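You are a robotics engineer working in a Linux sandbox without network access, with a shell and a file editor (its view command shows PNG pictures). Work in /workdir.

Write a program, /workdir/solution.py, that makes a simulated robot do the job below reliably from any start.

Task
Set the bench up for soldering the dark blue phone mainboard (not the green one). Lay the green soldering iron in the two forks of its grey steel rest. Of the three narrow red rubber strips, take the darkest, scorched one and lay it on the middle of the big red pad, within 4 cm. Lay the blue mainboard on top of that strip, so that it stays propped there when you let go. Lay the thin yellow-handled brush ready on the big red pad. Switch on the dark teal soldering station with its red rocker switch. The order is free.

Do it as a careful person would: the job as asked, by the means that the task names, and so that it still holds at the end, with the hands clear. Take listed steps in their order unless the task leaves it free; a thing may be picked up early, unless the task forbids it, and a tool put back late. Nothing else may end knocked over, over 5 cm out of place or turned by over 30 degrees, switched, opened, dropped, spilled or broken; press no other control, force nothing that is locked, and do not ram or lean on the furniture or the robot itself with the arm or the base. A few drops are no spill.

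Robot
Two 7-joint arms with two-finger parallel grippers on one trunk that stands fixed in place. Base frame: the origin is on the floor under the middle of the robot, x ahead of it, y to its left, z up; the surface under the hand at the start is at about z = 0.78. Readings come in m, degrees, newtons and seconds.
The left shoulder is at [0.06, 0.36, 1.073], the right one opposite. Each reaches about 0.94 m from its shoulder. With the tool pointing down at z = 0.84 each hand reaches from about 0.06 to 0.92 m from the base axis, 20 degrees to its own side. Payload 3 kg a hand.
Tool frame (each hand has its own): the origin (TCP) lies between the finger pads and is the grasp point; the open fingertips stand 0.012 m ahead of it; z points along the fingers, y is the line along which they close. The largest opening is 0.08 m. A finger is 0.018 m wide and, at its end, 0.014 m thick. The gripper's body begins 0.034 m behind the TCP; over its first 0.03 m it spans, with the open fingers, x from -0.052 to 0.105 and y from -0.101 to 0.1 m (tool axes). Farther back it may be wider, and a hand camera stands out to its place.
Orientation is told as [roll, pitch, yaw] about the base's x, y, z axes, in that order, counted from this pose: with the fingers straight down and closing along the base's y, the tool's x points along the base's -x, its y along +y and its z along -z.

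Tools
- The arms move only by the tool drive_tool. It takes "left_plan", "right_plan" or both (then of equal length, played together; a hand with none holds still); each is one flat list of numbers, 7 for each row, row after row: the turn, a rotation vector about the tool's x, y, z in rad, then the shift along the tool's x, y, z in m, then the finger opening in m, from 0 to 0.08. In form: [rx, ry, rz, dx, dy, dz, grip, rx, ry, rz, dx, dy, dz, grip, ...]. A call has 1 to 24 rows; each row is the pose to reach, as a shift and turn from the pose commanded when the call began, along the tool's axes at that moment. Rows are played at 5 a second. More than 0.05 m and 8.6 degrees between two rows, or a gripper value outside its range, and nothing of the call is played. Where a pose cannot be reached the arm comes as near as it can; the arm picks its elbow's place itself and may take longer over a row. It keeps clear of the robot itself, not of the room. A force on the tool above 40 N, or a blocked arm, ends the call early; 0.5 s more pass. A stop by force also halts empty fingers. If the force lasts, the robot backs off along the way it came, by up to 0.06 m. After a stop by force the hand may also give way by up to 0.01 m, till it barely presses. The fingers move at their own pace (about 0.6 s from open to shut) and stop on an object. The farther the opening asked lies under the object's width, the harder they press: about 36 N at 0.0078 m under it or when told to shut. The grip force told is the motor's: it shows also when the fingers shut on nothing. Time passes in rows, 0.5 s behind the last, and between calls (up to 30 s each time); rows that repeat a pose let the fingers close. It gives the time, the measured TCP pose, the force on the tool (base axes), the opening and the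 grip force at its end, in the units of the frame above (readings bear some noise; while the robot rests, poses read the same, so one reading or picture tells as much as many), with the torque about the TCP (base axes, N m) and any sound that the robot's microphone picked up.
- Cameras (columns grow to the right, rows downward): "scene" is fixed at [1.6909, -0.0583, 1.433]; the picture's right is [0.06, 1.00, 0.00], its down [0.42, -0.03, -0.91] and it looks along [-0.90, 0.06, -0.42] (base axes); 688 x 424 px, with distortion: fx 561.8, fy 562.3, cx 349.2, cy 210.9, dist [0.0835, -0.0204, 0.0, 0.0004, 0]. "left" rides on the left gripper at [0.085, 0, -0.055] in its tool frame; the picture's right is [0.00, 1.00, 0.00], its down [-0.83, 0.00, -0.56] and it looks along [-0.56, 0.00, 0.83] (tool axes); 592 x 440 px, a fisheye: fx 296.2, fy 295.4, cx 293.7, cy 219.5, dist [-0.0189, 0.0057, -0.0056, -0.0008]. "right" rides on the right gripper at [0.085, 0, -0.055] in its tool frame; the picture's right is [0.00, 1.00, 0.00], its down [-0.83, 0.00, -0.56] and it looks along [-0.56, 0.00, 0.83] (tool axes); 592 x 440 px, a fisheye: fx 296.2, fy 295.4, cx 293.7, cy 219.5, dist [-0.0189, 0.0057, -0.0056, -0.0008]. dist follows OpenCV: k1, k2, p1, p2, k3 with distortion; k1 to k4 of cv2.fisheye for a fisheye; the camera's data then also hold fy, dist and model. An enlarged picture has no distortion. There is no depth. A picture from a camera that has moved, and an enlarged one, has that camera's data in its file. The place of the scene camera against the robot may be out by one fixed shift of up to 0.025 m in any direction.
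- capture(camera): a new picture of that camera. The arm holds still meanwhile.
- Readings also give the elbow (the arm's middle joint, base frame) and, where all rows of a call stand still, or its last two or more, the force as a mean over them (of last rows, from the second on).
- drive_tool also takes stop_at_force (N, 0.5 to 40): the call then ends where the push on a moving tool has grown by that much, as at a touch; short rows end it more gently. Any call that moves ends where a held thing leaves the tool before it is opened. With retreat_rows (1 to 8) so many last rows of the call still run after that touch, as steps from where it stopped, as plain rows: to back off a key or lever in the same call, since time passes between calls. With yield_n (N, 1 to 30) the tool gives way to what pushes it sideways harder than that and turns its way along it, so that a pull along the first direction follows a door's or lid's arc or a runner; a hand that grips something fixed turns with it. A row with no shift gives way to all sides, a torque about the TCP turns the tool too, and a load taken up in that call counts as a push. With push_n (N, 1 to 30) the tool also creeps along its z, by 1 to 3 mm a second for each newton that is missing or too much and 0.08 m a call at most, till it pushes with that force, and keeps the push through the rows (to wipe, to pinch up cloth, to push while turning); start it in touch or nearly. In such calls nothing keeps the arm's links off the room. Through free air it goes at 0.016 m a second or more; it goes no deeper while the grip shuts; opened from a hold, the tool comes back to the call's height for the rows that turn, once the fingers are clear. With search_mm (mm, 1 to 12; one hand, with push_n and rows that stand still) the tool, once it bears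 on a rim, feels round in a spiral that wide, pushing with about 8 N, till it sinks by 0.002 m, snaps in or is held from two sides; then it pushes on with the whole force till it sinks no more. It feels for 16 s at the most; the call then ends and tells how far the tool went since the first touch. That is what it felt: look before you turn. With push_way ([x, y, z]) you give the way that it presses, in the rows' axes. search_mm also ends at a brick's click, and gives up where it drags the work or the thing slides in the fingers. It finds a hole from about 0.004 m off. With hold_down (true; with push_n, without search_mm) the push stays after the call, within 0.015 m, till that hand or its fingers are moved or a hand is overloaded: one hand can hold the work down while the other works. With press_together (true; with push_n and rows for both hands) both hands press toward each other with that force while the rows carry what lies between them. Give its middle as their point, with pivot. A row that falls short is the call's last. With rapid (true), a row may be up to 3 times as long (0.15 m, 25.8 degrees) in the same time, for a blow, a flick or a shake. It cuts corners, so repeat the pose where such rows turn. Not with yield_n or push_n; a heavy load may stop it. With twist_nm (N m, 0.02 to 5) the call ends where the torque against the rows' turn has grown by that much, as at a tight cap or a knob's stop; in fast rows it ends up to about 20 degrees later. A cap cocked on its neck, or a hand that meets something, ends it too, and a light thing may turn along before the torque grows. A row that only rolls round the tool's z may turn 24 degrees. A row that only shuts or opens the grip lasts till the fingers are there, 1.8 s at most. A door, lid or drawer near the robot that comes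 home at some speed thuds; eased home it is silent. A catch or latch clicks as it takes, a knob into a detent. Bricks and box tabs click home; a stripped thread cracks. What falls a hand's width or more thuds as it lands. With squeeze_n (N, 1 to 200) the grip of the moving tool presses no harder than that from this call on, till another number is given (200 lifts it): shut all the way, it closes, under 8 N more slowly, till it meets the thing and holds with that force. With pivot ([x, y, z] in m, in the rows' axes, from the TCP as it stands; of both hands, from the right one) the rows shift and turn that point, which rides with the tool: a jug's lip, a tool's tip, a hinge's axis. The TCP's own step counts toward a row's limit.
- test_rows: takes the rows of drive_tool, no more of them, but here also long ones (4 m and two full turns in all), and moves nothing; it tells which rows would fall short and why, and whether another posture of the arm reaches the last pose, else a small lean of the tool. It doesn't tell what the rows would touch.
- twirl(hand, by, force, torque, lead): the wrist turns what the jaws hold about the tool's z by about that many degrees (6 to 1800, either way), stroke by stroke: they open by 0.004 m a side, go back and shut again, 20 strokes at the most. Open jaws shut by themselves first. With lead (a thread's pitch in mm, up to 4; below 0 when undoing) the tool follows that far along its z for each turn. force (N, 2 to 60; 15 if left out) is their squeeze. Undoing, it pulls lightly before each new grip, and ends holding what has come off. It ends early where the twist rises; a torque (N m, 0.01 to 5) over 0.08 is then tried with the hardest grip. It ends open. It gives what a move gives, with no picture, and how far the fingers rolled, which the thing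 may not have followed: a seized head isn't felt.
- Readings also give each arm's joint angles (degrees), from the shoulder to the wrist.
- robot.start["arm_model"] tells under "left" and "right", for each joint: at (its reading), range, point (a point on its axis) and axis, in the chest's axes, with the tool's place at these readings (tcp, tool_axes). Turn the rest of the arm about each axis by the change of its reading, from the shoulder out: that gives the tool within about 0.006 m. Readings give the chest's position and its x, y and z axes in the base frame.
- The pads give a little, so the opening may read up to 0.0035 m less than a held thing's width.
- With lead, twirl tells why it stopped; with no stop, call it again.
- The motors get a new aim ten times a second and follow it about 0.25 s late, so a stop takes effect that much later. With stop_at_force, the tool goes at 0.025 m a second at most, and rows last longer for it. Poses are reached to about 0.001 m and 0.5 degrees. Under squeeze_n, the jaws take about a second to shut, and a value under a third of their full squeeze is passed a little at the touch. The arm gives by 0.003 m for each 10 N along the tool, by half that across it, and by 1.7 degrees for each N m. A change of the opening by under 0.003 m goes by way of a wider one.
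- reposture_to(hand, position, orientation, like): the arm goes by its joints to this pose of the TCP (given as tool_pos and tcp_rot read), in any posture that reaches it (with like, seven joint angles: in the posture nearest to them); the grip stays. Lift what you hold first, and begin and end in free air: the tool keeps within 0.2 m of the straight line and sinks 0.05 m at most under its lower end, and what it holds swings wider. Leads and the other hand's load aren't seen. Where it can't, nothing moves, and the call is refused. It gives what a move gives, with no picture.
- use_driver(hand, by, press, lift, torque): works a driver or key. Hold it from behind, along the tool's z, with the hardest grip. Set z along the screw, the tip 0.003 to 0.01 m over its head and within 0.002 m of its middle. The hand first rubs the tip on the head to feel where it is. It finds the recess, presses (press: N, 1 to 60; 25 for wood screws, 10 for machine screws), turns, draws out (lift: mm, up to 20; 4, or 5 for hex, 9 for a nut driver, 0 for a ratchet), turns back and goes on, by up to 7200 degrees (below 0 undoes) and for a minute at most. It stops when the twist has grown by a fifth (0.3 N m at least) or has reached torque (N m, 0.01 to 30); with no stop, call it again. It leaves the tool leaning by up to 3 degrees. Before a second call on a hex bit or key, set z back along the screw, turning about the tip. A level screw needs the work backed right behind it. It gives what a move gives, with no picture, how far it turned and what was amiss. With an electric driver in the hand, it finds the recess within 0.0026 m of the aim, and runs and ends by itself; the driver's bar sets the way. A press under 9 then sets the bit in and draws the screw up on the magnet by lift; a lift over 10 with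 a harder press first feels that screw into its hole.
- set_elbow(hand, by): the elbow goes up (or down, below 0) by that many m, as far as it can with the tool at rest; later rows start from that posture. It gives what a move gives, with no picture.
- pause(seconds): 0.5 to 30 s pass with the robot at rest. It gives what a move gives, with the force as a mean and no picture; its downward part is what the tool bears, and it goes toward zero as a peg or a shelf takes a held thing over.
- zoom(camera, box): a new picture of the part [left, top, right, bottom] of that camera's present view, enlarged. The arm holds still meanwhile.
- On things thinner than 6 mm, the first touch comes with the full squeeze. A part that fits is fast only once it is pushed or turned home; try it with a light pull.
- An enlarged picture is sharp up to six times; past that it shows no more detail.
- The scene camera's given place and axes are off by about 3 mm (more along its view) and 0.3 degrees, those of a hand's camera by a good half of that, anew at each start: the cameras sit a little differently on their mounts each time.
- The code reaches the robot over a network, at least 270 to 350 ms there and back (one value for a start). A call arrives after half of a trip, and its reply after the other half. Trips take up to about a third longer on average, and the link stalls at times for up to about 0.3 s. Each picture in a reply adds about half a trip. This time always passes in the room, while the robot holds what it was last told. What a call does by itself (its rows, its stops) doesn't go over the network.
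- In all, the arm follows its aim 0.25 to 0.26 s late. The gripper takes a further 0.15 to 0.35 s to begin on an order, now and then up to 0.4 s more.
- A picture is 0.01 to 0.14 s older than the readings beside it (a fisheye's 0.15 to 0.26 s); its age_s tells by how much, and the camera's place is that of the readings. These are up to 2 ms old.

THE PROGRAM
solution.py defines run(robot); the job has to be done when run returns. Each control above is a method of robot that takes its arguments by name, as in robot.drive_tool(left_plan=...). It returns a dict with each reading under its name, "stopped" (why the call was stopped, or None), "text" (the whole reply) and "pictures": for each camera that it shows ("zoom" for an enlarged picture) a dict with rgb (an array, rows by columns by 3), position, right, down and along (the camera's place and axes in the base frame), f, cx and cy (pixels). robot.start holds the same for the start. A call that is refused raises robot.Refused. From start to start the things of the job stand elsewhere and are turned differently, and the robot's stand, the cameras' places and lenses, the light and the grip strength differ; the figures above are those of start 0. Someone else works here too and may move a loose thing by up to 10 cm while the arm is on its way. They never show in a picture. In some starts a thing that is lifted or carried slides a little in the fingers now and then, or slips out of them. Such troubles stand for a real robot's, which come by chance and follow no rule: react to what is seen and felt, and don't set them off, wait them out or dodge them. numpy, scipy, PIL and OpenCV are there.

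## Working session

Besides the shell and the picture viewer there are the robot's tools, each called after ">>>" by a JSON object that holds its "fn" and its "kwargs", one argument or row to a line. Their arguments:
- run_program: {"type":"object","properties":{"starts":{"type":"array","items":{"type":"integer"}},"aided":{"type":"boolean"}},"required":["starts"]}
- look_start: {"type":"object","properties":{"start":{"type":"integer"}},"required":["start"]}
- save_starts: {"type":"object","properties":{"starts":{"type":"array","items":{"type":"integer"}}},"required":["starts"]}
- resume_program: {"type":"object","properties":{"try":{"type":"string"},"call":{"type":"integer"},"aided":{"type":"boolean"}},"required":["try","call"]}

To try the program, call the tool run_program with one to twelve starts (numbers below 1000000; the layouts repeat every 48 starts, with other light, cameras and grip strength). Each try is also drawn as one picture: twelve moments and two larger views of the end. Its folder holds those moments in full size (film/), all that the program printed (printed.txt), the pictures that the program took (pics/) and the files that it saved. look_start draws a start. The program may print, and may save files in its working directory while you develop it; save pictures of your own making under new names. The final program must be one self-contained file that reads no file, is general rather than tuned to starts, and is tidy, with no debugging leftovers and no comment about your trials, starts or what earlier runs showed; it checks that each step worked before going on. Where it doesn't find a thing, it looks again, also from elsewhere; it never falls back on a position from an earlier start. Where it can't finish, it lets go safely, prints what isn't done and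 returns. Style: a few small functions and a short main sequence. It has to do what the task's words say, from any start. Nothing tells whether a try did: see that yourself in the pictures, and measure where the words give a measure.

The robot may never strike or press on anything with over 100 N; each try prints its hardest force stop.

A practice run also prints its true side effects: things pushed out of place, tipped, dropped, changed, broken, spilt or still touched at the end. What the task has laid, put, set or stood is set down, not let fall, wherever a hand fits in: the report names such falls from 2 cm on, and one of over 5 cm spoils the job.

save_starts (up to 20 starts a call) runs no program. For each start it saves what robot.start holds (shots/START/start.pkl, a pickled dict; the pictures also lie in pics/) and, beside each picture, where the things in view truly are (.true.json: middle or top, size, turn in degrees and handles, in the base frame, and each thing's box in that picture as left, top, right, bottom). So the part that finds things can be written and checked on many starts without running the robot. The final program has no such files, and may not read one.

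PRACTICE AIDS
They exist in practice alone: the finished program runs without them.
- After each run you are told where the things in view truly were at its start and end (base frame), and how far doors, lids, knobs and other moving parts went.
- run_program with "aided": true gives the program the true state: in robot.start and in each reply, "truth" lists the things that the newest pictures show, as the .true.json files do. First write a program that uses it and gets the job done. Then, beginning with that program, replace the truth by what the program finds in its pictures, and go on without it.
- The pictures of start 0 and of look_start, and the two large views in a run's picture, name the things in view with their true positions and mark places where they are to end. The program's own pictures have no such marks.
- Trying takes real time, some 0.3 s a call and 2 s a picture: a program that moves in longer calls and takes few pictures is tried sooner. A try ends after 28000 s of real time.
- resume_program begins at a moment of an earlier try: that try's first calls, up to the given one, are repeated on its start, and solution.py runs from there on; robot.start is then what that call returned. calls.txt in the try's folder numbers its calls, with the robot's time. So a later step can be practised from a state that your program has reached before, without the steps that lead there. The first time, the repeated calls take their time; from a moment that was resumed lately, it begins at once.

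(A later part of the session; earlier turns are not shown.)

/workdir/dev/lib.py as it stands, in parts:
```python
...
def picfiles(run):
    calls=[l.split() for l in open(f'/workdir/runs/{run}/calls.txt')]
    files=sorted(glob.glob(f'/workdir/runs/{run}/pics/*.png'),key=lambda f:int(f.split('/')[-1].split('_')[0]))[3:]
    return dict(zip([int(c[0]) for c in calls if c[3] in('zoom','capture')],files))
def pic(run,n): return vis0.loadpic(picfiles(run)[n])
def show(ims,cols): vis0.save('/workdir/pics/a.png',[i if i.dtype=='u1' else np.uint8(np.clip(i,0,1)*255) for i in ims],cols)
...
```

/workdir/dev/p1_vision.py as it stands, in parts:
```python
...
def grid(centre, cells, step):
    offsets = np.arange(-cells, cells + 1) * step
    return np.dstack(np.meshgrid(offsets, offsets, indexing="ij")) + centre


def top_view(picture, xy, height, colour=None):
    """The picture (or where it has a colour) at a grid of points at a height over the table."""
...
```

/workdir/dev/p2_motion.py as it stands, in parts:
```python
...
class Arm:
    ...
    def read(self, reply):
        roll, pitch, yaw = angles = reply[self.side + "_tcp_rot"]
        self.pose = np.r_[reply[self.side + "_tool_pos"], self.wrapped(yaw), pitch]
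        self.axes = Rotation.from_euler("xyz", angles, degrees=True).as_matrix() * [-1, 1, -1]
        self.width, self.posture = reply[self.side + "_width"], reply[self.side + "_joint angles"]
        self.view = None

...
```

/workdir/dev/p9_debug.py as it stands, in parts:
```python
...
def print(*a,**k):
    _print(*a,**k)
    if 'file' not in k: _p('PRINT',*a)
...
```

```bash
cd /workdir; cat dev/p3_steps.py
```

```text
# ---------------------------------------------------------------- handling

Grip = namedtuple("Grip", "cost spot turn pitch skew aside width play")  # closing takes up the skew and the aside
Handling = namedtuple("Handling", "slack squeeze droop grips")  # slack: how far above the ground the fingers may stop
Plan = namedtuple("Plan", "cost grip start goal place", defaults=[None, None])


def grips(along, width, turns=(0, 180), pitches=(0,), skews=(0,), asides=(0,), across=(0,), play=11, lever=45, cost=0):
    """Ways to hold a thing, from millimetres in its own frame; plain ones near its middle cost least."""
    return [Grip(cost + (x * x + y * y) / lever ** 2 + abs(aside / 20) + abs(pitch / 60) + abs(skew / 30),
                 (x / 1000, y / 1000), turn, pitch, skew, aside / 1000, width / 1000, play / 1000)
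            for x, y, turn, pitch, skew, aside in product(along, across, turns, pitches, skews, asides)]


def brush_grips(spacing, cost=0, **options):
    """The brush tapers, and it droops when held far from its middle."""
    return [grip for x in range(-60, 61, spacing) for grip in grips(
        [x], np.interp(x, (-68, 1, 37), (4.8, 8, 5.4)), pitches=(0, -12, 12, -20, 20, -27, 27),
        cost=cost + 0.7 * (abs(x) > 30), **options)]


PAD_TOP, SEAT_TOP, STRIP_THICKNESS = TABLE + 0.008, TABLE + 0.024, 0.008
FINGER_ROOM = (0.004, 0.02)  # kept free at the ends and sides of a thing that is still to be gripped
HANDLING = {
    IRON.name: Handling(0.008, 200, 0, grips(range(0, 21, 5), 12)),
    STRIP.name: Handling(0.0018, 200, 0.4, grips(range(-20, 21, 4), 27, lever=10)),
    BOARD.name: Handling(0.0018, 15, 0, grips(range(-15, 19, 3), 43.7, lever=20)
                         + grips(range(-15, 19, 3), 43.7, play=5, lever=20, cost=0.6)
                         + grips([0], 63, (90, 270), across=range(0, 16, 3), lever=20, cost=1.5)),
    BRUSH.name: Handling(0.0035, 200, 0.4, brush_grips(6, skews=range(-45, 46, 15)) + brush_grips(6, play=3, cost=0.4)
                         + brush_grips(12, skews=range(-45, 46, 15), asides=(-24, -12, 12, 24)))}


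def gap(grip):
    """How far the fingers open to go down round the thing."""
    skew = np.radians(abs(grip.skew))
    return grip.width / np.cos(skew) + 0.018 * np.tan(skew) + 2 * abs(grip.aside) + grip.play


def fingertips(opening):
    """Points of the two fingertips, round the TCP."""
    tip = np.array(list(product(np.linspace(-0.009, 0.009, 6), opening / 2 + np.linspace(0.001, 0.014, 5))))
    return np.vstack([tip, -tip])


def body(thing, rim=0):
    """Points that fill the thing's outline, and so many rows of them round it."""
    mask = np.max([area(cue.outline, 30, 0.004) for cue in thing.cues], axis=0)
    return grid(0, 30, 0.004)[ndimage.maximum_filter(mask, 2 * rim + 1) > 0]


def sweep(points, place, grip, hand):
    """What the fingers and a thing's points pass over, as shutting brings the thing in line with the hand."""
    spot, passed = placed(grip.spot, place), []
    for share in (0.25, 0.5, 0.75, 1):
        passed += [placed(points - grip.spot, Place(spot + share * (hand.xy - spot), place.yaw + share * grip.skew)),
                   placed(fingertips((1 - share) * gap(grip)), hand)]
    return np.vstack(passed)


class Bench:
    """The two arms, and what they have seen of the bench."""
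    LOOKOUTS = [(0.55, -0.12), (0.40, 0.0), (0.58, 0.25), (0.76, 0.27),
                (0.42, 0.28), (0.40, -0.25), (0.72, -0.05), (0.88, 0.1), (0.86, 0.45)]

    def __init__(self, robot):
        self.relief, self.hints, self.tried, self.carried, self.pad = Relief(), {}, [], [], None
        self.arm, self.spare = Arm(robot, "left", self.relief), Arm(robot, "right", self.relief)
        self.troubles = (Setback, robot.Refused)

    def take_arm(self, spots):
        """Change arms if the spare one reaches the spots more easily; the other gets out of the way."""
        def strain(arm):
            return max([0.2] + [abs(distance(arm.shoulder[:2], xy) - 0.56) for xy in spots])

        if strain(self.spare) < strain(self.arm):
            self.arm.park()
            self.arm, self.spare = self.spare, self.arm

    def attend(self, *things):
        """Get the arm ready that suits the things."""
        self.take_arm([self.hints[thing.name] for thing in things if thing.name in self.hints])
        if self.arm.camera_error is None:
            self.pad = self.locate(PAD)
            self.arm.calibrate(PAD, self.pad.xy)

    def scan(self, xy):
        """Add the surroundings of a point to the relief, and return a wide picture of them."""
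        first = self.arm.look(np.add(xy, [0, -0.025]), False, [0, -180 * self.arm.sign])
        second = self.arm.look(np.add(xy, [0, 0.025]), False, [self.arm.pose[3]])
        self.relief.add(stereo(first, second))
        return first

    def leads(self, thing):
        """Points worth a close look: where the thing last was, then what wide pictures suggest."""
        if thing.name in self.hints:
            yield self.hints[thing.name]
        near = self.hints.get(thing.name, self.arm.pose[:2])
        for xy in [near] + sorted(self.LOOKOUTS, key=lambda xy: distance(near, xy)):
            self.take_arm([xy])
            place = find(self.arm.look(xy, enlarged=False), thing, xy, 0.3, good=0.4)
            if place and place.xy[0] > 0.2:  # nearer than that is the robot itself
                yield place.xy

    def locate(self, thing):
        """Where the thing lies now; the arm's view is then a close picture of it."""
        def in_view(xy):
            return self.arm.view and distance(self.arm.view["position"][:2], xy) < 0.08

        for xy in self.leads(thing):
            place = find(self.arm.view if in_view(xy) else self.arm.look(xy), thing, xy, 0.12)
            if place and not in_view(place.xy):
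                place = find(self.arm.look(place.xy), thing, place.xy, 0.12)
            if place:
                self.hints[thing.name] = place.xy
                return place
        raise Impasse(f"the {thing.name} is nowhere to be seen")

    def sight(self, thing):
        """Where the thing lies now, and the ground round it."""
        place = self.locate(thing)
        self.pad = place if thing is PAD else self.pad
        return place, ground_in(self.arm.view, self.pad)

    def pose_for(self, place, grip, level):
        """The pose for the grip on a thing at the place, with the fingertips at the level."""
        lean, yaw = np.radians(abs(grip.pitch)), self.arm.wrapped(place.yaw + grip.turn + grip.skew)
        xy = placed([0, grip.aside], Place(placed(grip.spot, place), yaw))
        return np.r_[xy, level + TIP * np.cos(lean) + 0.009 * np.sin(lean), yaw, grip.pitch]

    def hazard(self, pose, opening):
        """A cost for a pose that is hard to reach or brings the hand close to something."""
        cost, points = 300 * self.arm.overreach(pose), self.arm.points(pose, hand_shape(opening, -0.006))
        for margin, weight in ((-0.008, 12), (-0.004, 5), (0.0, 3), (0.004, 2), (0.008, 1), (0.016, 0.5)):
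            cost += weight * np.clip((self.relief.depth(points, margin) + 0.003) / 0.015, 0, 1)
        return cost

    def picks(self, thing, place, ground):
        """The best few ways to pick the thing up where it lies, as plans without a goal."""
        points, plans = body(thing), []
        ground, around = ground.minus(thing, place), ground.minus(thing, place, 0.007)
        for grip in sorted(HANDLING[thing.name].grips):
            if len(plans) == 10 and grip.cost > plans[-1].cost:
                break
            on_pad = covers(PAD, self.pad, placed(grip.spot, place), 0.025)
            start = self.pose_for(place, grip, PAD_TOP if on_pad else TABLE)
            hand = Place(start[:2], start[3])
            cost = grip.cost + self.hazard(start, gap(grip)) + 1.5 * count_near(start, self.tried, 0.008, 20)
            cost += 2 * ground.crowding(placed(fingertips(gap(grip)), hand))
            if grip.skew or grip.aside:
                cost += 3 * around.crowding(sweep(points, place, grip, hand))
            plans = sorted(plans + [Plan(cost, grip, start)], key=lambda plan: plan.cost)[:10]
        return plans

    def plan(self, thing, picks, spots, yaws, level, ground=None, distaste=0):
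        """The best way to bring the thing to one of the spots, at one of the yaws, on the ground there."""
        plans, around, on_pad = [], np.asarray(spots)[:, None], ground and ground.on(PAD, self.pad)
        for yaw in yaws:
            costs = np.zeros(len(spots)) + distaste
            if ground:
                costs += 2 * on_pad.crowding(around + placed(body(thing, rim=1), Place(0, yaw)))
            best = np.argsort(costs)[:60]
            for cost, grip, start, *_ in picks:
                tips = placed(fingertips(grip.width + 0.01), Place(grip.spot, grip.turn))
                totals = cost + costs[best]
                if ground:
                    totals += ground.crowding(around[best] + placed(tips, Place(0, yaw)))
                place = Place(spots[best[totals.argmin()]], yaw)
                goal = self.pose_for(place, grip._replace(skew=0, aside=0), level)
                total = totals.min() + self.hazard(goal, grip.width + 0.01) + abs(goal[3] - start[3]) / 600
                plans.append(Plan(total, grip, start, goal, place))
        return min(plans, key=lambda plan: plan.cost)

    def plan_on_pad(self, thing, picks, ground, distaste, level=PAD_TOP):
        """The best way to bring the thing to a free spot on the pad; distaste rates the spots."""
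        spots = placed(grid(0, 28, 0.0035).reshape(-1, 2), self.pad)
        spots = spots[covers(PAD, self.pad, spots, -0.015) & (distaste(spots) < 8)]
        yaws = self.pad.yaw + np.arange(0, 360, 10)
        return self.plan(thing, picks, spots, yaws, level, ground, distaste(spots))

    def exposure(self, spots):
        """A cost for spots in the middle of the pad or towards the edge of the table."""
        return 10 * ((0.08 - distance(spots, self.pad.xy)).clip(0) + (self.pad.xy[0] - spots[:, 0]).clip(0))

    def pick_up(self, thing, plan):
        arm, handling = self.arm, HANDLING[thing.name]
        arm.opening = gap(plan.grip)
        if self.hazard(plan.start, arm.opening) > 15:
            raise Impasse(f"there is no safe way to get at the {thing.name}")
        arm.travel(at_height(plan.start, plan.start[2] + 0.03))
        arm.touch(plan.start)
        failures = count_near(plan.start, self.tried[:-1], 0.02, 400)
        if arm.pose[2] > plan.start[2] + handling.slack + 0.0015 * failures:
            raise Setback(f"a finger came down on something at the {thing.name}")
        arm.grasp(handling.squeeze)
        if not -0.0045 < arm.width - plan.grip.width < 0.002:
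            arm.let_go(gap(plan.grip))
            raise Setback(f"the fingers did not close well on the {thing.name}")

    def carry(self, thing, plan, force=2):
        """Pick the thing up, bring it over low, and set it down by touch."""
        self.tried.append(plan.start)
        self.pick_up(thing, plan)
        flat = relative(body(thing), Place(plan.grip.spot, plan.grip.turn))
        load = np.c_[flat, -TIP - HANDLING[thing.name].droop * abs(flat[:, 0])] @ axes(0, plan.grip.pitch)
        try:
            self.arm.travel(at_height(plan.goal, plan.goal[2] + 0.02), load, step=0.02)
            for _ in range(4):  # a touch far too high is not yet the ground taking the thing over
                self.arm.touch(plan.goal, force)
                if self.arm.pose[2] < plan.goal[2] + 0.006:
                    break
        finally:
            self.hints[thing.name] = self.arm.pose[:2]
        self.arm.let_go(self.arm.width + 0.01)
        self.tried.pop()
        self.carried.append(thing.name)

    def freed(self, strip, ground):
        """Where the strip can be gripped: as it lies, or slid along its length, facing that way."""
        def free_run(end):
            lane = [placed(box(0.002, 0.012, 0.056 + run), end) for run in np.arange(0, 0.062, 0.002)]
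            return 0.002 * np.cumprod(ground.crowding(np.array(lane)) < 2.1).sum()

        ahead = max((strip, Place(strip.xy, strip.yaw + 180)), key=free_run)
        if self.picks(STRIP, strip, ground)[0].cost < 4 or free_run(ahead) < 0.008:
            return strip
        return Place(placed([free_run(ahead), 0], ahead), ahead.yaw)

    def slide(self, strip, goal):
        """Push the strip by its end to the goal, with the fingers shut."""
        def behind(xy, offset):
            return np.r_[placed([-offset, 0], Place(xy, goal.yaw)), PAD_TOP + TIP + 0.001, yaw, 0]

        arm = self.arm
        yaw = arm.mid_yaw + (goal.yaw - arm.mid_yaw) % 180 - 90
        start, arm.opening = behind(strip.xy, 0.068), 0
        arm.travel(at_height(start, start[2] + 0.025))
        arm.follow(line(arm.pose, start, 0.004) + [start], stop_at_force=3)
        arm.follow([start] + line(start, behind(goal.xy, 0.064), 0.005), stop_at_force=12)
        self.hints[STRIP.name] = behind(arm.pose[:2], -0.064)[:2]
        arm.follow([behind(arm.pose[:2], 0.004)])
        arm.lift(0.03)

    def roomier(self, board, ground):
        """Where the board is best gripped: as it lies, or drawn a little way over the pad."""
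        def cost(place):
            lane = [placed(body(BOARD), Place(xy, board.yaw)) for xy in np.linspace(board.xy, place.xy, 4)[1:]]
            return (2 + distance(place.xy, board.xy) / 0.04 + 2 * floor.crowding(np.vstack(lane))
                    + self.picks(BOARD, place, bare)[0].cost)

        bare, as_it_lies = ground.minus(BOARD, board), self.picks(BOARD, board, ground)[0].cost
        if as_it_lies < 4:
            return board
        floor = bare.on(PAD, self.pad)
        best = min((Place(placed([way, 0], Place(board.xy, heading)), board.yaw)
                    for way, heading in product((0.012, 0.024, 0.036), range(0, 360, 30))), key=cost)
        return best if cost(best) < as_it_lies else board

    def move_board(self, board, ground, plan):
        """Carry the board as planned or, if it is hemmed in, draw it free under the shut fingertips."""
        arm, goal = self.arm, self.roomier(board, ground)
        if goal is board:
            return self.carry(BOARD, plan)
        top, arm.opening = np.r_[board.xy, PAD_TOP + TIP + 0.003, plan.start[3], 0], 0
        way = (goal.xy - board.xy) * (1 + 0.006 / distance(goal.xy, board.xy))  # the board lags behind
        arm.travel(at_height(top, top[2] + 0.025))
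        arm.touch(top)
        arm.follow([arm.pose] * 3 + line(arm.pose, arm.pose + [*way, 0, 0, 0], 0.003), push_n=3)
        arm.lift(0.03)

    def recover(self):
        for _ in range(3):
            try:
                return self.arm.get_clear()
            except self.troubles as error:
                print(f"The hand is not clear yet: {error}")


# ---------------------------------------------------------------- the steps
# Each step looks whether its goal holds and returns True if so; if not, it makes one move towards it.

def survey(bench):
    bench.spare.park()
    for xy, things in zip(bench.LOOKOUTS, [[SWITCH], [PAD, STRIP, BOARD, IRON, REST], [BRUSH], [BRUSH]]):
        picture = bench.scan(xy)
        for thing in things:
            place = thing.name not in bench.hints and find(picture, thing, xy, 0.28)
            if place:
                bench.hints[thing.name] = place.xy
    return True


def iron_on_rest(bench):
    bench.attend(IRON, REST)
    rest = bench.locate(REST)
    iron, ground = bench.sight(IRON)
    along, across = relative(placed(FORKS, rest), iron).T
    if abs(across).max() < 0.011 and along.min() > -0.052 and along.max() < 0.065:
        return True
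    yaw = rest.yaw + 180 * round((iron.yaw - rest.yaw) / 180)  # the cord stays on its side
    bench.carry(IRON, bench.plan(IRON, bench.picks(IRON, iron, ground), [rest.xy], [yaw], SEAT_TOP), force=3)


def strip_plan(bench, strip, beside, middle):
    """The best way to bring the strip to the middle of the pad, given the ground at both ends."""
    def off_middle(xy):
        return distance(xy, bench.pad.xy) / 0.12 + 9 * (distance(xy, bench.pad.xy) > 0.03)

    return bench.plan_on_pad(STRIP, bench.picks(STRIP, strip, beside), middle, off_middle, PAD_TOP + 0.004)


def board_gives_way(bench, strip, loose, direct, beside, middle):
    """Lay the board aside if it lies on the strip or hinders the direct plan for it; True if so."""
    board, around = bench.sight(BOARD)
    bare, points = middle.minus(BOARD, board), placed(body(BOARD), board)
    afterwards = strip_plan(bench, loose, beside.minus(BOARD, board), bare)
    left_over = bare.plus(STRIP, strip).plus(STRIP, loose, FINGER_ROOM).plus(STRIP, afterwards.place, FINGER_ROOM)
    picks = bench.picks(BOARD, board, around.plus(STRIP, strip))
    aside = bench.plan_on_pad(BOARD, picks, left_over, bench.exposure)
    detour = 0.5 + aside.cost - picks[0].cost + 3 * bench.carried.count(BOARD.name)
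    shared = points[covers(STRIP, strip, points, -0.003)]
    needed = around.crowding(shared) > 5 if len(shared) else detour + afterwards.cost < direct.cost
    if needed:
        bench.move_board(board, around.plus(STRIP, strip), aside)
    return needed


def strip_on_pad(bench):
    bench.attend(PAD, STRIP, BOARD)
    pad, middle = bench.sight(PAD)
    board = find(bench.arm.view, BOARD, pad.xy, 0.15)
    strip, beside = bench.sight(STRIP)
    if distance(strip.xy, pad.xy) < 0.036:
        return True
    beside, middle = beside.minus(STRIP, strip), middle.minus(STRIP, strip, 0)
    loose = bench.freed(strip, beside.minus(BOARD, board))
    direct = strip_plan(bench, loose, beside, middle.plus(BOARD, board, FINGER_ROOM))
    if board and board_gives_way(bench, strip, loose, direct, beside, middle):
        return False
    if loose is strip:
        bench.carry(STRIP, direct)
    else:
        bench.slide(strip, loose)


def board_on_strip(bench):
    bench.attend(STRIP, BOARD)
    strip, middle = bench.sight(STRIP)
    if distance(strip.xy, bench.pad.xy) > 0.04:
        raise Impasse("there is no strip on the middle of the pad")
    board, around = bench.sight(BOARD)
    if np.all(abs(relative(board.xy, strip)) < [0.025, 0.008]):
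        return True
    around, along = around.plus(STRIP, strip), np.linspace(-0.009, 0.009, 7)
    spots, yaws = placed(np.c_[along, 0 * along], strip), strip.yaw + np.arange(0, 360, 90)
    plan = bench.plan(BOARD, bench.picks(BOARD, board, around), spots, yaws, PAD_TOP + STRIP_THICKNESS,
                      middle.minus(BOARD, board).minus(STRIP, strip), abs(along) / 0.01)
    bench.move_board(board, around, plan)


def brush_on_pad(bench):
    bench.attend(PAD, BRUSH)
    pad, ground = bench.sight(PAD)
    strip = find(bench.arm.view, STRIP, pad.xy, 0.12)
    brush = bench.locate(BRUSH)
    if covers(PAD, pad, placed([(-0.05, 0), (0.05, 0)], brush), -0.004).all():
        return True
    bench.scan(pad.xy)
    bench.scan(brush.xy)
    picks, ground = bench.picks(BRUSH, *bench.sight(BRUSH)), ground.minus(BRUSH, brush).plus(STRIP, strip)
    bench.carry(BRUSH, bench.plan_on_pad(BRUSH, picks, ground, bench.exposure))


def lamp_lit(picture, switch):
    def brightness(spot):
        return np.median(top_view(picture, placed(grid(spot, 2, 0.0007), switch), 0.049)[0].max(axis=2))

    housing, *lamps = map(brightness, [(-0.018, 0.02), (0.033, 0.007), (0.033, -0.007)])
    return max(lamps) > max(0.55, 1.6 * housing)


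def station_on(bench):
    bench.attend(SWITCH)
    switch, arm = bench.locate(SWITCH), bench.arm
    if lamp_lit(arm.view, switch):
        return True
    yaw = arm.mid_yaw + (switch.yaw - arm.mid_yaw + 90) % 180 - 90
    press, arm.opening = np.r_[placed([0.013, 0], switch), TABLE + 0.053 + TIP, yaw, 0], 0
    arm.travel(at_height(press, press[2] + 0.03))
    arm.touch(press, force=8)
    arm.lift(0.04)


def achieve(bench, step):
    """Repeat a step until its goal is seen to hold; the number of moves made, or None if it never does."""
    for moves in range(8):
        try:
            if step(bench):
                return moves
        except bench.troubles as error:
            print(f"{step.__name__}: {error}")
            bench.recover()
            if isinstance(error, Impasse):
                break
    return None


def run(robot):
    bench = Bench(robot)
    if achieve(bench, survey) is None:
        print("Nothing is done: the bench could not be surveyed.")
        return
    laying = [iron_on_rest, strip_on_pad, board_on_strip, brush_on_pad]
    moves = {step: achieve(bench, step) for step in laying + [station_on]}
    for _ in range(2):  # look it all over again, until a round finds nothing to put right
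        moves.update({step: achieve(bench, step) for step in laying})
        if not any(moves[step] for step in laying):
            break
    undone = [step.__name__.replace("_", " ") for step, made in moves.items() if made is None]
    print("Not done: " + ", ".join(undone) if undone else "The bench is set up.")
```

```bash
cd /workdir; ls runs | tail -30; cat dev/lg.sh; cat dev/p9_debug.py; cat dev/lib.py; bash dev/lg.sh 025_start21
```

```text
021_start14
021_start2
021_start3
021_start4
021_start6
021_start7
021_start8
022_start0
022_start48
023_start13
023_start16
023_start17
023_start18
023_start19
023_start4
023_start6
023_start8
024_start8
025_start20
025_start21
025_start22
025_start23
025_start24
025_start25
025_start26
025_start27
025_start51
025_start53
025_start57
025_start59
#!/bin/bash
for r in "$@"; do echo "== $r"; grep "CARRY\|touch\|!!\|jaws 0 \|SLID\|DRAG\|PRINT" /workdir/runs/$r/log.txt | grep -v "as much as was asked" | awk '/jaws 0 /{if(j){j=0;printf " w=%s",$5}else j=1;next} /touch/{printf "   t%s%s%s",$(NF-2),$(NF-1),$NF; next} {printf "\n%s", substr($0,1,170)}' | grep -v "^$" | sed 's/  */ /g; s/, 0, 0, 0.0, /,/' | cut -c1-210; echo; done


# ---- dev only
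import pickle, time as _time
_names={PAD.name:'red soldering pad',STRIP.name:'scorched rubber block',BOARD.name:'blue phone mainboard',IRON.name:'soldering iron',BRUSH.name:'yellow flux brush',REST.name:'iron rest',SWITCH.name:'soldering station switch'}
_truths={}
_T={'t':0,'n':0,'truth':{}}
def _f(a,n=4): return np.round(np.asarray(a,float),n).tolist()
def _wrap(o,name,after):
    f=getattr(o,name) if not isinstance(o,dict) else o[name]
    def g(*a,**k):
        r=f(*a,**k); after(r,*a,**k); return r
    setattr(o,name,g) if not isinstance(o,dict) else o.__setitem__(name,g)
_log=open('log.txt','w')
def _p(*a): print('%6.1f #%d'%(_T['t'],_T['n']),*a,file=_log,flush=True)
def _fit(r,picture,thing,centre,reach,step,yaws,hidden):
    if step<0.002 and (r[1]>0.4 or not picture.get('model')):
        t=picture.get('truth',{}).get(_names[thing.name]); e=''
        if t:
            c=np.array(t.get('centre',t.get('top')))[:2]
            if thing is IRON: c=placed([0.013,0],Place(c,t['yaw']))
            e='err %s truth %s'%(_f((r[0].xy-c)*1000,1),[t.get(k) for k in('centre','yaw','tilt')])
        _p('  fit',thing.name,'wide' if picture.get('model') else 'zoom',_f(r[0].xy),int(r[0].yaw),'%.2f'%r[1],'M' if hidden else '',e)
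_wrap(globals(),'best_fit',_fit)
_carry=Bench.carry
def _c(s,thing,plan,**k):
    _p('CARRY',s.arm.side,thing.name,'%.2f'%plan.cost,tuple(np.round(q,4).tolist() if i else q for i,q in enumerate(tuple(plan.grip)[1:])),_f(plan.start,3),_f(plan.goal,3)); _carry(s,thing,plan,**k)
Bench.carry=_c
_wrap(Bench,'slide',lambda r,s,*a:_p('SLID',_f(s.hints[STRIP.name])))
_wrap(Arm,'touch',lambda r,s,pose,*a,**k:_p('touch',_f(s.pose),'off',_f((s.pose-pose)[:3]*1000,1)))
_wrap(Arm,'jaws',lambda r,s,o,**k:_p('jaws',round(o,4),s.width))
_wrap(Arm,'calibrate',lambda r,s,*a:_p('camera error',s.side,s.camera_error))
_wrap(Arm,'travel',lambda r,s,*a,**k:_p('  at',s.side,_f(s.pose,2),_f(s.posture,0)))
_wrap(Arm,'park',lambda r,s:_p('PARKED',s.side,_f(s.pose,2),_f(s.posture,0)))
class _Spy:
    def __init__(s,r): s.r=r; s.start=r.start; s.Refused=r.Refused
    def __getattr__(s,name):
        def call(**k):
            t0=_time.time(); r=getattr(s.r,name)(**k); _T[name]=_T.get(name,0)+_time.time()-t0; _T['t']=r.get('time',_T['t']); _T['n']+=1
            for p in r.get('pictures',{}).values(): p['truth']={t['name']:t for t in r.get('truth',[])}
            if name in('zoom','capture') and r.get('truth'):
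                _truths[_T['n']]={t['name']:t for t in r['truth'] if t['name'] in _names.values()}; pickle.dump(_truths,open('truths.pkl','wb'))
            if name=='drive_tool':
                side='left' if 'left_plan' in k else 'right'
                if r['stopped'] and 'as much as was asked' not in r['stopped'] or r.get('heard') or any('reach' in q for q in r): _p('!!',r[side+'_tool_pos'],r[side+'_tcp_rot'],r[side+'_width'],r['stopped'],r.get('heard'),[(q,v) for q,v in r.items() if 'reach' in q],r[side+'_joint angles'])
            return r
        return call
_run=run; _Bench=Bench.__init__
def _init(s,robot): _Bench(s,robot); _T['bench']=s
Bench.__init__=_init
_print=print
def print(*a,**k):
    _print(*a,**k)
    if 'file' not in k: _p('PRINT',*a)
def run(robot):
    t0=_time.time()
    try: _run(_Spy(robot))
    finally: np.save('relief.npy',np.float16(_T['bench'].relief.heights-TABLE)); _p('real',_time.time()-t0,'cpu',_time.process_time(),{k:round(_T.get(k,0)) for k in('drive_tool','zoom','capture')})
_wrap(Bench,'plan_on_pad',lambda r,s,thing,*a:_p('  plan',thing.name,'%.2f'%r.cost,tuple(r.grip)[1:5]))
_wrap(Bench,'roomier',lambda r,s,board,g:r is board or _p('DRAG',_f(board.xy),_f(r.xy)))
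import sys,glob,json,types,numpy as np,cv2,vis0
src=open('/workdir/dev/p1_vision.py').read()+open('/workdir/dev/p2_motion.py').read()+open('/workdir/dev/p3_steps.py').read()
exec(src,globals())
def picfiles(run):
    calls=[l.split() for l in open(f'/workdir/runs/{run}/calls.txt')]
    files=sorted(glob.glob(f'/workdir/runs/{run}/pics/*.png'),key=lambda f:int(f.split('/')[-1].split('_')[0]))[3:]
    return dict(zip([int(c[0]) for c in calls if c[3] in('zoom','capture')],files))
def pic(run,n): return vis0.loadpic(picfiles(run)[n])
def show(ims,cols): vis0.save('/workdir/pics/a.png',[i if i.dtype=='u1' else np.uint8(np.clip(i,0,1)*255) for i in ims],cols)
def find2(picture, thing, centre, reach):
    cover = thing.cover and find(picture, thing.cover, centre, reach)
    hidden = partial(covers, thing.cover, cover, margin=0.002) if cover else None
    rough, f0 = best_fit(picture, thing, centre, reach, 0.0025, np.arange(-180, 180, 4),hidden)
    place, fit = best_fit(picture, thing, rough.xy, 0.035, 0.001, rough.yaw + np.r_[-4:5,176:185],hidden)
    return np.round(place.xy,4).tolist(),int(place.yaw),round(float(f0),2),round(float(fit),2),bool(cover)
== 025_start21
 78.3 #30 CARRY left soldering iron 7.65 ((0.015, 0.0), 0,0.012, 0.011) [0.316, -0.025, 0.8, -102.0, 0.0] [0.347, -0.17, 0.816, -91.0, 0.0] t[-0.7,-0.3,0.2] w=0.0106 t[-0.7,-0.0,0.5]
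 136.4 #53 SLID [0.3574, 0.1968]
 175.8 #69 CARRY right scorched strip 3.72 ((0.008, 0.0), 0,0.027, 0.011) [0.352, 0.194, 0.8, 180.0, 0.0] [0.343, 0.076, 0.804, 98.0, 0.0] t[-0.0,-1.5,0.3] w=0.0251 t[-0.7,0.4,1.9]
 206.5 #82 CARRY right blue mainboard 1.67 ((0.012, 0.0), 0,0.0437, 0.011) [0.404, 0.138, 0.8, 95.0, 0.0] [0.342, 0.08, 0.808, 98.0, 0.0] t[0.7,1.3,0.3] w=0.0422 t[1.3,1.6,1.1]
 277.0 #111 CARRY left yellow brush 2.86 ((-0.018, 0.0), 180, -12, 0, 0.0, 0.0071, 0.003) [0.646, 0.368, 0.794, 92.0, -12.0] [0.392, 0.149, 0.802, 9.0, -12.0] t[-0.1,0.0,0.4] w=0.0
 302.6 #120 PRINT brush_on_pad: the fingers did not close well on the yellow brush
 336.0 #136 CARRY left yellow brush 2.16 ((-0.024, 0.0), 180, -12, 0, 0.0, 0.0068, 0.011) [0.622, 0.388, 0.794, 85.0, -12.0] [0.398, 0.149, 0.802, 9.0, -12.0] t[-0.5,0.3,0.4] w=0.0054 t[0.5,-0.7,0.3] t[0.5,1.6,
 422.1 #167 PRINT The bench is set up.
```

```bash
cd /workdir; sed -n 55,95p runs/025_start21/log.txt | cut -c1-260; ls runs/025_start21 runs/025_start21/pics
```

```text
 149.8 #57   at right [0.43, 0.07, 1.01, -0.1, 19.9] [38.0, 15.0, 7.0, 107.0, 13.0, 73.0, 40.0]
 149.8 #58   fit big red pad zoom [0.371, 0.069] -92 0.77  
 153.6 #59   at right [0.43, 0.05, 1.01, -14.8, 20.0] [37.0, 11.0, 6.0, 113.0, 17.0, 68.0, 50.0]
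 153.6 #60   fit big red pad zoom [0.371, 0.069] -92 0.78  
 162.3 #62   at right [0.31, 0.08, 1.01, 165.0, 20.1] [42.0, -3.0, 23.0, 133.0, -25.0, 49.0, -83.0]
 162.3 #63   fit big red pad zoom [0.372, 0.0665] -92 0.77  
 162.3 #63 camera error right [-0.00080649  0.001078  ]
 165.6 #64   at right [0.31, 0.09, 1.01, 164.9, 20.1] [42.0, -3.0, 23.0, 133.0, -25.0, 49.0, -83.0]
 165.6 #65   fit big red pad zoom [0.372, 0.0675] -92 0.77  
 165.6 #65   fit blue mainboard zoom [0.4055, 0.1285] 93 0.71  
 170.8 #66   at right [0.3, 0.18, 1.01, 195.0, 20.1] [44.0, 7.0, 26.0, 123.0, -30.0, 42.0, -105.0]
 170.8 #67   fit blue mainboard zoom [0.4049, 0.1283] 93 0.67  
 170.8 #67   fit scorched strip zoom [0.3599, 0.1943] -180 0.89 M 
 170.8 #67   plan scorched strip 3.72 ((0.008, 0.0), 0, 0, 0)
 175.8 #68   at right [0.35, 0.12, 1.01, 195.0, 19.8] [38.0, 0.0, 23.0, 132.0, -24.0, 36.0, -116.0]
 175.8 #69   fit blue mainboard zoom [0.4055, 0.129] 93 0.72  
 175.8 #69   plan scorched strip 2.97 ((0.008, 0.0), 0, 0, 0)
 175.8 #69   plan blue mainboard 2.38 ((-0.006, 0.0), 0, 0, 0)
 175.8 #69 CARRY right scorched strip 3.72 ((0.008, 0.0), 0, 0, 0, 0.0, 0.027, 0.011) [0.352, 0.194, 0.8, 180.0, 0.0] [0.343, 0.076, 0.804, 98.0, 0.0]
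 182.4 #70   at right [0.35, 0.2, 0.83, 179.9, 0.2] [44.0, 34.0, 18.0, 109.0, -17.0, 39.0, -107.0]
 186.4 #72 touch [0.3519, 0.1928, 0.8003, 180.4, -0.3] off [-0.0, -1.5, 0.3]
 188.4 #73 jaws 0 0.0258
 190.3 #74 jaws 0 0.0251
 194.5 #75   at right [0.34, 0.08, 0.86, 97.9, 0.1] [50.0, 16.0, 6.0, 134.0, -3.0, 31.0, -38.0]
 199.2 #77 touch [0.3422, 0.0768, 0.8059, 98.0, 0.1] off [-0.7, 0.4, 1.9]
 201.6 #79 jaws 0.0351 0.0353
 206.5 #81   at right [0.36, 0.12, 1.01, 105.2, 20.1] [54.0, 16.0, 10.0, 106.0, -16.0, 75.0, -35.0]
 206.5 #82   fit big red pad zoom [0.372, 0.065] -91 0.76  
 206.5 #82   fit blue mainboard zoom [0.4055, 0.126] 95 0.72  
 206.5 #82   fit blue mainboard zoom [0.4057, 0.1258] 95 0.71  
 206.5 #82   fit scorched strip zoom [0.3437, 0.0683] -82 0.86 M 
 206.5 #82   fit blue mainboard zoom [0.4052, 0.1258] 95 0.71  
 206.5 #82   fit scorched strip zoom [0.3437, 0.0683] -82 0.86 M 
 206.5 #82   fit blue mainboard zoom [0.4055, 0.1265] 95 0.72  
 206.5 #82 CARRY right blue mainboard 1.67 ((0.012, 0.0), 0, 0, 0, 0.0, 0.0437, 0.011) [0.404, 0.138, 0.8, 95.0, 0.0] [0.342, 0.08, 0.808, 98.0, 0.0]
 216.2 #83   at right [0.4, 0.14, 0.83, 95.1, -0.1] [49.0, 30.0, 6.0, 115.0, -5.0, 36.0, -36.0]
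 220.0 #85 touch [0.4052, 0.1398, 0.8003, 95.1, 0.1] off [0.7, 1.3, 0.3]
 221.9 #86 jaws 0 0.042
 223.3 #87 jaws 0 0.0422
 226.3 #88   at right [0.34, 0.08, 0.83, 98.1, 0.0] [49.0, 20.0, 8.0, 133.0, -7.0, 27.0, -36.0]
 229.9 #90 touch [0.3433, 0.0818, 0.8091, 97.9, -0.1] off [1.3, 1.6, 1.1]
runs/025_start21:
calls.txt
film
film.png
log.txt
pics
printed.txt
relief.npy
solution.py

runs/025_start21/pics:
000_left.json
000_left.png
000_right.json
000_right.png
000_scene.json
000_scene.png
006_left.json
006_left.png
009_left.json
009_left.png
012_left.json
012_left.png
014_left.json
014_left.png
017_left.json
017_left.png
019_left.json
019_left.png
022_left.json
022_left.png
024_left.json
024_left.png
027_zoom.json
027_zoom.png
029_zoom.json
029_zoom.png
033_zoom.json
033_zoom.png
036_zoom.json
036_zoom.png
038_zoom.json
038_zoom.png
056_zoom.json
056_zoom.png
059_zoom.json
059_zoom.png
061_zoom.json
061_zoom.png
074_zoom.json
074_zoom.png
076_zoom.json
076_zoom.png
080_zoom.json
080_zoom.png
082_zoom.json
082_zoom.png
085_zoom.json
085_zoom.png
087_zoom.json
087_zoom.png
103_zoom.json
103_zoom.png
118_zoom.json
118_zoom.png
123_zoom.json
123_zoom.png
126_zoom.json
126_zoom.png
128_left.json
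128_left.png
130_left.json
130_left.png
132_left.json
132_left.png
135_left.json
135_left.png
137_zoom.json
137_zoom.png
152_zoom.json
152_zoom.png
154_zoom.json
154_zoom.png
157_left.json
157_left.png
159_left.json
159_left.png
161_left.json
161_left.png
163_left.json
163_left.png
165_zoom.json
165_zoom.png
182_zoom.json
182_zoom.png
184_zoom.json
184_zoom.png
187_zoom.json
187_zoom.png
193_zoom.json
193_zoom.png
196_zoom.json
196_zoom.png
198_zoom.json
198_zoom.png
200_zoom.json
200_zoom.png
```

```bash
cd /workdir; grep "fit big red pad zoom" runs/025_start21/log.txt | cut -c1-100; cat > dev/t30.py <<'E'
from lib import *
run='025_start21'
pf=picfiles(run); print(sorted(pf))
ims=[]
for n in (58,65,69,82,96,120,167):
    if n not in pf: continue
    p=pic(run,n)
    xy=grid(np.array([0.37,0.07]),200,0.0008)
    v,s=top_view(p,xy,0.008)
    v=np.uint8(np.clip(v*s[...,None],0,1)*255)[::-1,::-1].copy()
    cv2.putText(v,str(n),(5,20),0,0.7,(255,255,0),2); ims.append(v)
show(ims,3)
E
cd dev; python t30.py
```

```text
  57.2 #21   fit big red pad zoom [0.3725, 0.0665] -92 0.74  
  61.1 #23   fit big red pad zoom [0.3725, 0.0655] -92 0.74  
  69.6 #26   fit big red pad zoom [0.3725, 0.0705] -92 0.75  
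 114.5 #46   fit big red pad zoom [0.3725, 0.068] -92 0.77  
 149.8 #58   fit big red pad zoom [0.371, 0.069] -92 0.77  
 153.6 #60   fit big red pad zoom [0.371, 0.069] -92 0.78  
 162.3 #63   fit big red pad zoom [0.372, 0.0665] -92 0.77  
 165.6 #65   fit big red pad zoom [0.372, 0.0675] -92 0.77  
 206.5 #82   fit big red pad zoom [0.372, 0.065] -91 0.76  
 251.0 #99   fit big red pad zoom [0.373, 0.066] -91 0.77  
 309.9 #124   fit big red pad zoom [0.373, 0.065] -91 0.76  
 373.6 #151   fit big red pad zoom [0.373, 0.066] -91 0.75  
 410.6 #165   fit big red pad zoom [0.373, 0.066] -91 0.75  
 410.6 #165   fit big red pad zoom [0.373, 0.066] -91 0.75  
[5, 7, 9, 11, 13, 15, 17, 19, 21, 23, 26, 28, 30, 44, 46, 48, 58, 60, 63, 65, 67, 69, 82, 95, 99, 101, 103, 105, 107, 109, 111, 124, 126, 128, 130, 132, 134, 136, 151, 153, 155, 161, 163, 165, 167]
```

View /workdir/pics/a.png

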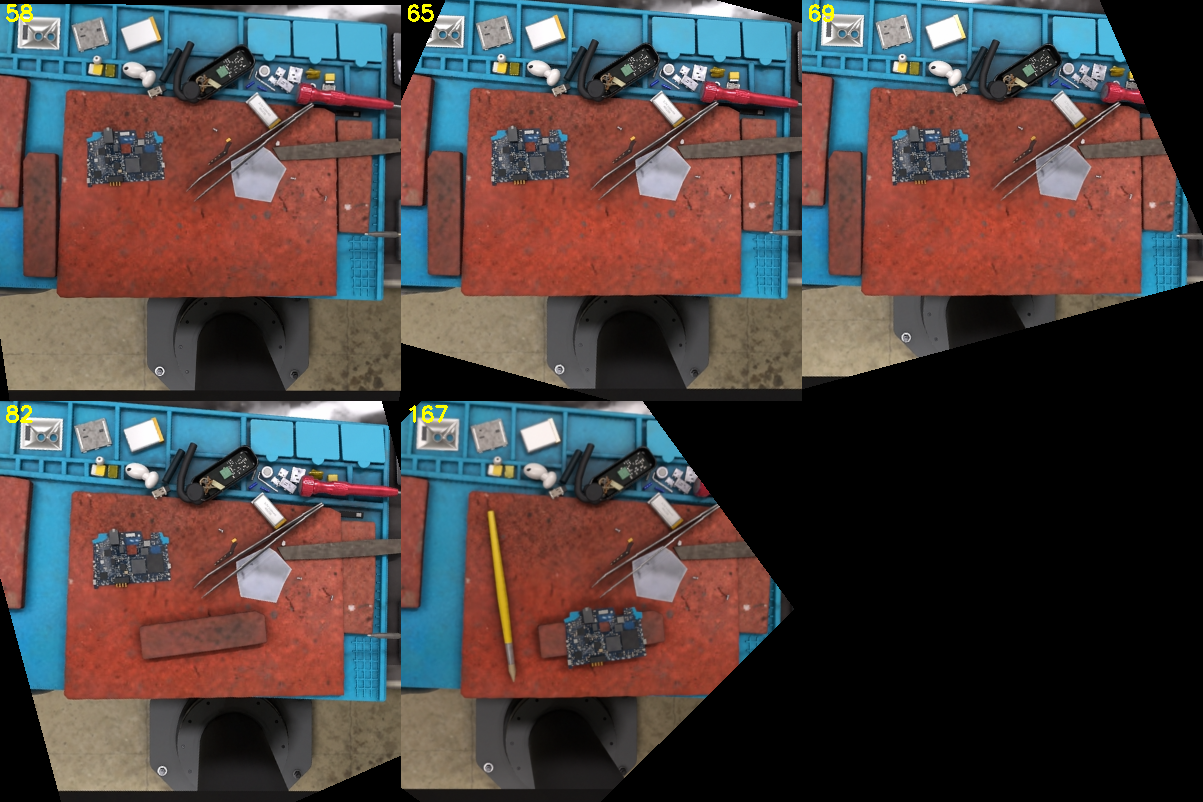

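```bash
cd /workdir; cat > dev/t31.py <<'E'
import pickle,glob,re,numpy as np
for f in sorted(glob.glob('/workdir/runs/02[13]_*/truths.pkl')):
    run=f.split('/')[-2]; T=pickle.load(open(f,'rb'))
    log=open(f.replace('truths.pkl','log.txt')).read().split('\n')
    ev=[]
    for i,l in enumerate(log):
        if 'CARRY' in l or 'SLID' in l:
            n=int(re.search(r'#(\d+)',l).group(1)); ev.append((n,l,i))
    pads=[(n,np.array(t['red soldering pad']['centre'][:2]),t['red soldering pad']['yaw']) for n,t in sorted(T.items()) if 'red soldering pad' in t]
    out=[]
    for n,l,i in ev:
        b=[p for p in pads if p[0]<=n-(3 if 'SLID' in l else 0)]; a=[p for p in pads if p[0]>n]
        if not a or not b: continue
        d=(a[0][1]-b[-1][1])*1000
        what=l.split()[3][0]+l.split()[4][:3] if 'CARRY' in l else 'slid'
        s='%s(%.1f,%.1f)'%(what,*d)
        if 'scorched' in l:
            st=[t['scorched rubber block']['centre'] for m,t in sorted(T.items()) if m<=n and 'scorched rubber block' in t][-1]
            tl=next(x for x in log[i:] if ' touch ' in x); y=float(re.search(r'\[(.*?)\]',tl).group(1).split(',')[1])
            s+='[tcp-strip %.1f gap %.1f]'%((y-st[1])*1000,(st[1]-b[-1][1][1])*1000)
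        out.append(s)
    print(run,' '.join(out))
E
python dev/t31.py
```

```text
021_start12 lsol(0.0,0.0) slid(0.0,0.0) lsco(0.0,0.0)[tcp-strip -0.5 gap 126.0] lblu(0.0,0.0) lyel(0.0,0.0)
021_start14 lsol(0.0,0.0) lblu(0.0,0.0) slid(0.0,0.0) lsco(0.0,-1.0)[tcp-strip -2.4 gap 127.0] lblu(0.0,0.0) lyel(0.0,0.0)
021_start2 lsol(0.0,0.0) slid(0.0,0.0) lsco(0.0,-1.0)[tcp-strip -2.4 gap 127.0] lblu(0.0,0.0) lyel(0.0,0.0)
021_start3 lsol(0.0,0.0) slid(0.0,0.0) rblu(0.0,0.0) rsco(0.0,-1.0)[tcp-strip 0.4 gap 125.0] rblu(0.0,0.0) lyel(0.0,0.0)
021_start4 lsol(0.0,0.0) lblu(0.0,0.0) slid(0.0,0.0) lsco(0.0,-1.0)[tcp-strip -1.4 gap 127.0] lblu(0.0,0.0) lyel(0.0,0.0)
021_start6 lsol(0.0,0.0) slid(0.0,0.0) lblu(0.0,0.0) lsco(0.0,-1.0)[tcp-strip -1.9 gap 126.0] lblu(0.0,0.0) lblu(0.0,-1.0) lblu(0.0,0.0) lblu(0.0,0.0) lblu(0.0,0.0) lblu(1.0,0.0) lblu(0.0,0.0) lblu(0.0,0.0) lyel(0.0,0.0) lblu(0.0,0.0) lblu(0.0,0.0) lblu(0.0,0.0) lblu(0.0,0.0) lblu(0.0,0.0) lblu(0.0,0.0) lblu(0.0,0.0) lblu(0.0,0.0)
021_start7 lsol(0.0,0.0) slid(0.0,0.0) rsco(0.0,-1.0)[tcp-strip -0.4 gap 127.0] rblu(0.0,0.0) lyel(0.0,0.0)
021_start8 lsol(0.0,0.0) slid(0.0,0.0) lsco(0.0,0.0)[tcp-strip -0.2 gap 125.0] lsco(0.0,0.0)[tcp-strip 20.0 gap -13.0] lblu(0.0,0.0) lyel(0.0,0.0)
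023_start13 lsol(0.0,0.0) lblu(0.0,0.0) slid(0.0,0.0) lsco(0.0,-1.0)[tcp-strip -2.4 gap 127.0] lblu(0.0,0.0) lyel(0.0,0.0)
023_start16 lsol(0.0,0.0) lblu(0.0,0.0) slid(0.0,0.0) lsco(0.0,0.0)[tcp-strip -0.4 gap 128.0] lblu(0.0,0.0) lyel(0.0,0.0)
023_start17 lsol(0.0,0.0) slid(0.0,0.0) rsco(0.0,-1.0)[tcp-strip -1.6 gap 127.0] rblu(0.0,0.0) lyel(0.0,0.0)
023_start18 lsol(0.0,0.0) lblu(0.0,0.0) slid(0.0,0.0) lsco(0.0,-1.0)[tcp-strip -1.9 gap 126.0] lblu(0.0,0.0) lyel(0.0,0.0)
023_start19 lsol(0.0,0.0) lblu(0.0,0.0) slid(0.0,0.0) lsco(0.0,0.0)[tcp-strip -1.8 gap 127.0] lblu(0.0,0.0) lyel(0.0,0.0) lyel(0.0,0.0)
023_start4 lsol(0.0,0.0) lblu(0.0,0.0) slid(0.0,0.0) lsco(0.0,-1.0)[tcp-strip -1.7 gap 127.0] lblu(0.0,0.0) lyel(0.0,0.0)
023_start6 lsol(0.0,0.0) lblu(0.0,0.0) slid(0.0,0.0) lsco(0.0,-2.0)[tcp-strip -4.6 gap 127.0] lsco(0.0,0.0)[tcp-strip -2.3 gap 109.0] lblu(0.0,0.0) lyel(0.0,0.0) lyel(0.0,0.0)
023_start8 lsol(0.0,0.0) lblu(0.0,0.0) slid(0.0,0.0) lsco(0.0,0.0)[tcp-strip 1.9 gap 125.0] lblu(0.0,0.0) lyel(0.0,0.0)
```

```bash
cd /workdir; grep -n -B6 -A10 '!!' runs/025_start53/log.txt | grep -v "heard\|click" | cut -c1-330 | head -60; cat runs/025_start53/printed.txt; grep -n "stop" runs/025_start53/calls.txt | cut -c1-200 | tail -12
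```

```text
118- 291.5 #111   at left [0.85, 0.33, 1.1, -179.9, 19.9] [-27.0, 40.0, 44.0, 72.0, -33.0, 59.0, -162.0]
119- 295.5 #113   at left [0.85, 0.3, 1.01, -180.0, 19.8] [-24.0, 44.0, 40.0, 78.0, -37.0, 49.0, -157.0]
120- 295.5 #114   fit yellow brush zoom [0.9075, 0.301] 129 0.88  
121- 295.5 #114   plan yellow brush 4.23 ((-0.006, 0.0), 0, 27, 45)
122- 295.5 #114 CARRY left yellow brush 4.23 ((-0.006, 0.0), 0, 27, 45, 0.0, 0.0077, 0.011) [0.911, 0.296, 0.795, -186.0, 27.0] [0.429, 0.112, 0.803, -182.0, 27.0]
123- 307.8 #115   at left [0.91, 0.3, 0.82, -186.2, 26.9] [-15.0, 72.0, 33.0, 56.0, -46.0, 34.0, -163.0]
124: 311.8 #117 !! [0.9114, 0.2961, 0.7951] [0.1, 27.3, 173.9] 0.0401 stopped in row 9 (left hand): the force on the tool passed its limit at 40 N (the readings are from after the stop); the commanded pose is now the measured one None [] [-13.9, 75.4, 32.0, 54.6, -45.9, 31.8, -163.1]
125- 311.8 #117 touch [0.9114, 0.2961, 0.7951, -186.1, 27.3] off [0.1, -0.2, 0.3]
126- 313.5 #118 jaws 0 0.0255
127- 314.9 #119 jaws 0 0.0062
128- 326.0 #122   at left [0.43, 0.11, 0.85, -181.9, 27.1] [7.0, 10.0, 21.0, 148.0, -98.0, 15.0, -60.0]
129- 330.5 #124 touch [0.4282, 0.1117, 0.803, -182.0, 26.9] off [-0.6, -0.5, 0.2]
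130- 333.4 #126 jaws 0.0161 0.0164
131- 339.0 #128   at left [0.36, 0.02, 1.01, -180.0, 20.1] [31.0, -17.0, 21.0, 150.0, -17.0, 35.0, -115.0]
132- 339.0 #129   fit big red pad zoom [0.4195, 0.018] -92 0.77  
133- 339.0 #129   fit blue mainboard zoom [0.3895, 0.0265] 89 0.71  
134- 339.0 #129   fit scorched strip zoom [0.391, 0.027] 87 0.72 M 
--
143- 371.6 #140   at right [0.36, 0.04, 1.01, 164.9, 20.1] [24.0, -7.0, 33.0, 138.0, -22.0, 44.0, -93.0]
144- 371.6 #141   fit big red pad zoom [0.4215, 0.02] -92 0.77  
145- 371.6 #141 camera error right [-0.00035355 -0.00061237]
146- 376.4 #142   at right [0.59, -0.15, 1.01, 165.0, 19.9] [9.0, 3.0, 14.0, 130.0, -23.0, 34.0, -124.0]
147- 376.4 #143   fit station's switch zoom [0.655, -0.1675] -1 0.84  
148- 386.2 #145   at right [0.67, -0.17, 0.88, -0.9, 0.1] [16.0, 29.0, 1.0, 108.0, -1.0, 43.0, 19.0]
150- 390.4 #147 touch [0.6702, -0.167, 0.8452, -0.9, -0.4] off [2.2, 0.7, 0.2]
151- 395.4 #149   at right [0.72, -0.17, 1.01, -0.3, 19.9] [13.0, 43.0, 2.0, 61.0, 4.0, 95.0, 15.0]
152- 395.4 #150   fit station's switch zoom [0.6565, -0.1675] 0 0.84  
153- 400.5 #151   at right [0.46, -0.21, 1.01, 0.2, 20.2] [14.0, -6.0, 4.0, 132.0, 7.0, 73.0, 15.0]
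154- 400.5 #152   fit iron's rest zoom [0.397, -0.204] -91 0.67  
155- 400.5 #152   fit soldering iron zoom [0.3929, -0.2014] -91 0.73  
156- 406.9 #153   at right [0.48, 0.02, 1.01, 0.1, 20.2] [25.0, 16.0, 14.0, 105.0, 9.0, 75.0, 36.0]
157- 406.9 #154   fit big red pad zoom [0.4215, 0.02] -92 0.78  
158- 406.9 #154   fit blue mainboard zoom [0.3905, 0.0285] 89 0.71  
159- 406.9 #154   fit blue mainboard zoom [0.3914, 0.0281] 89 0.71  
The bench is set up.
```

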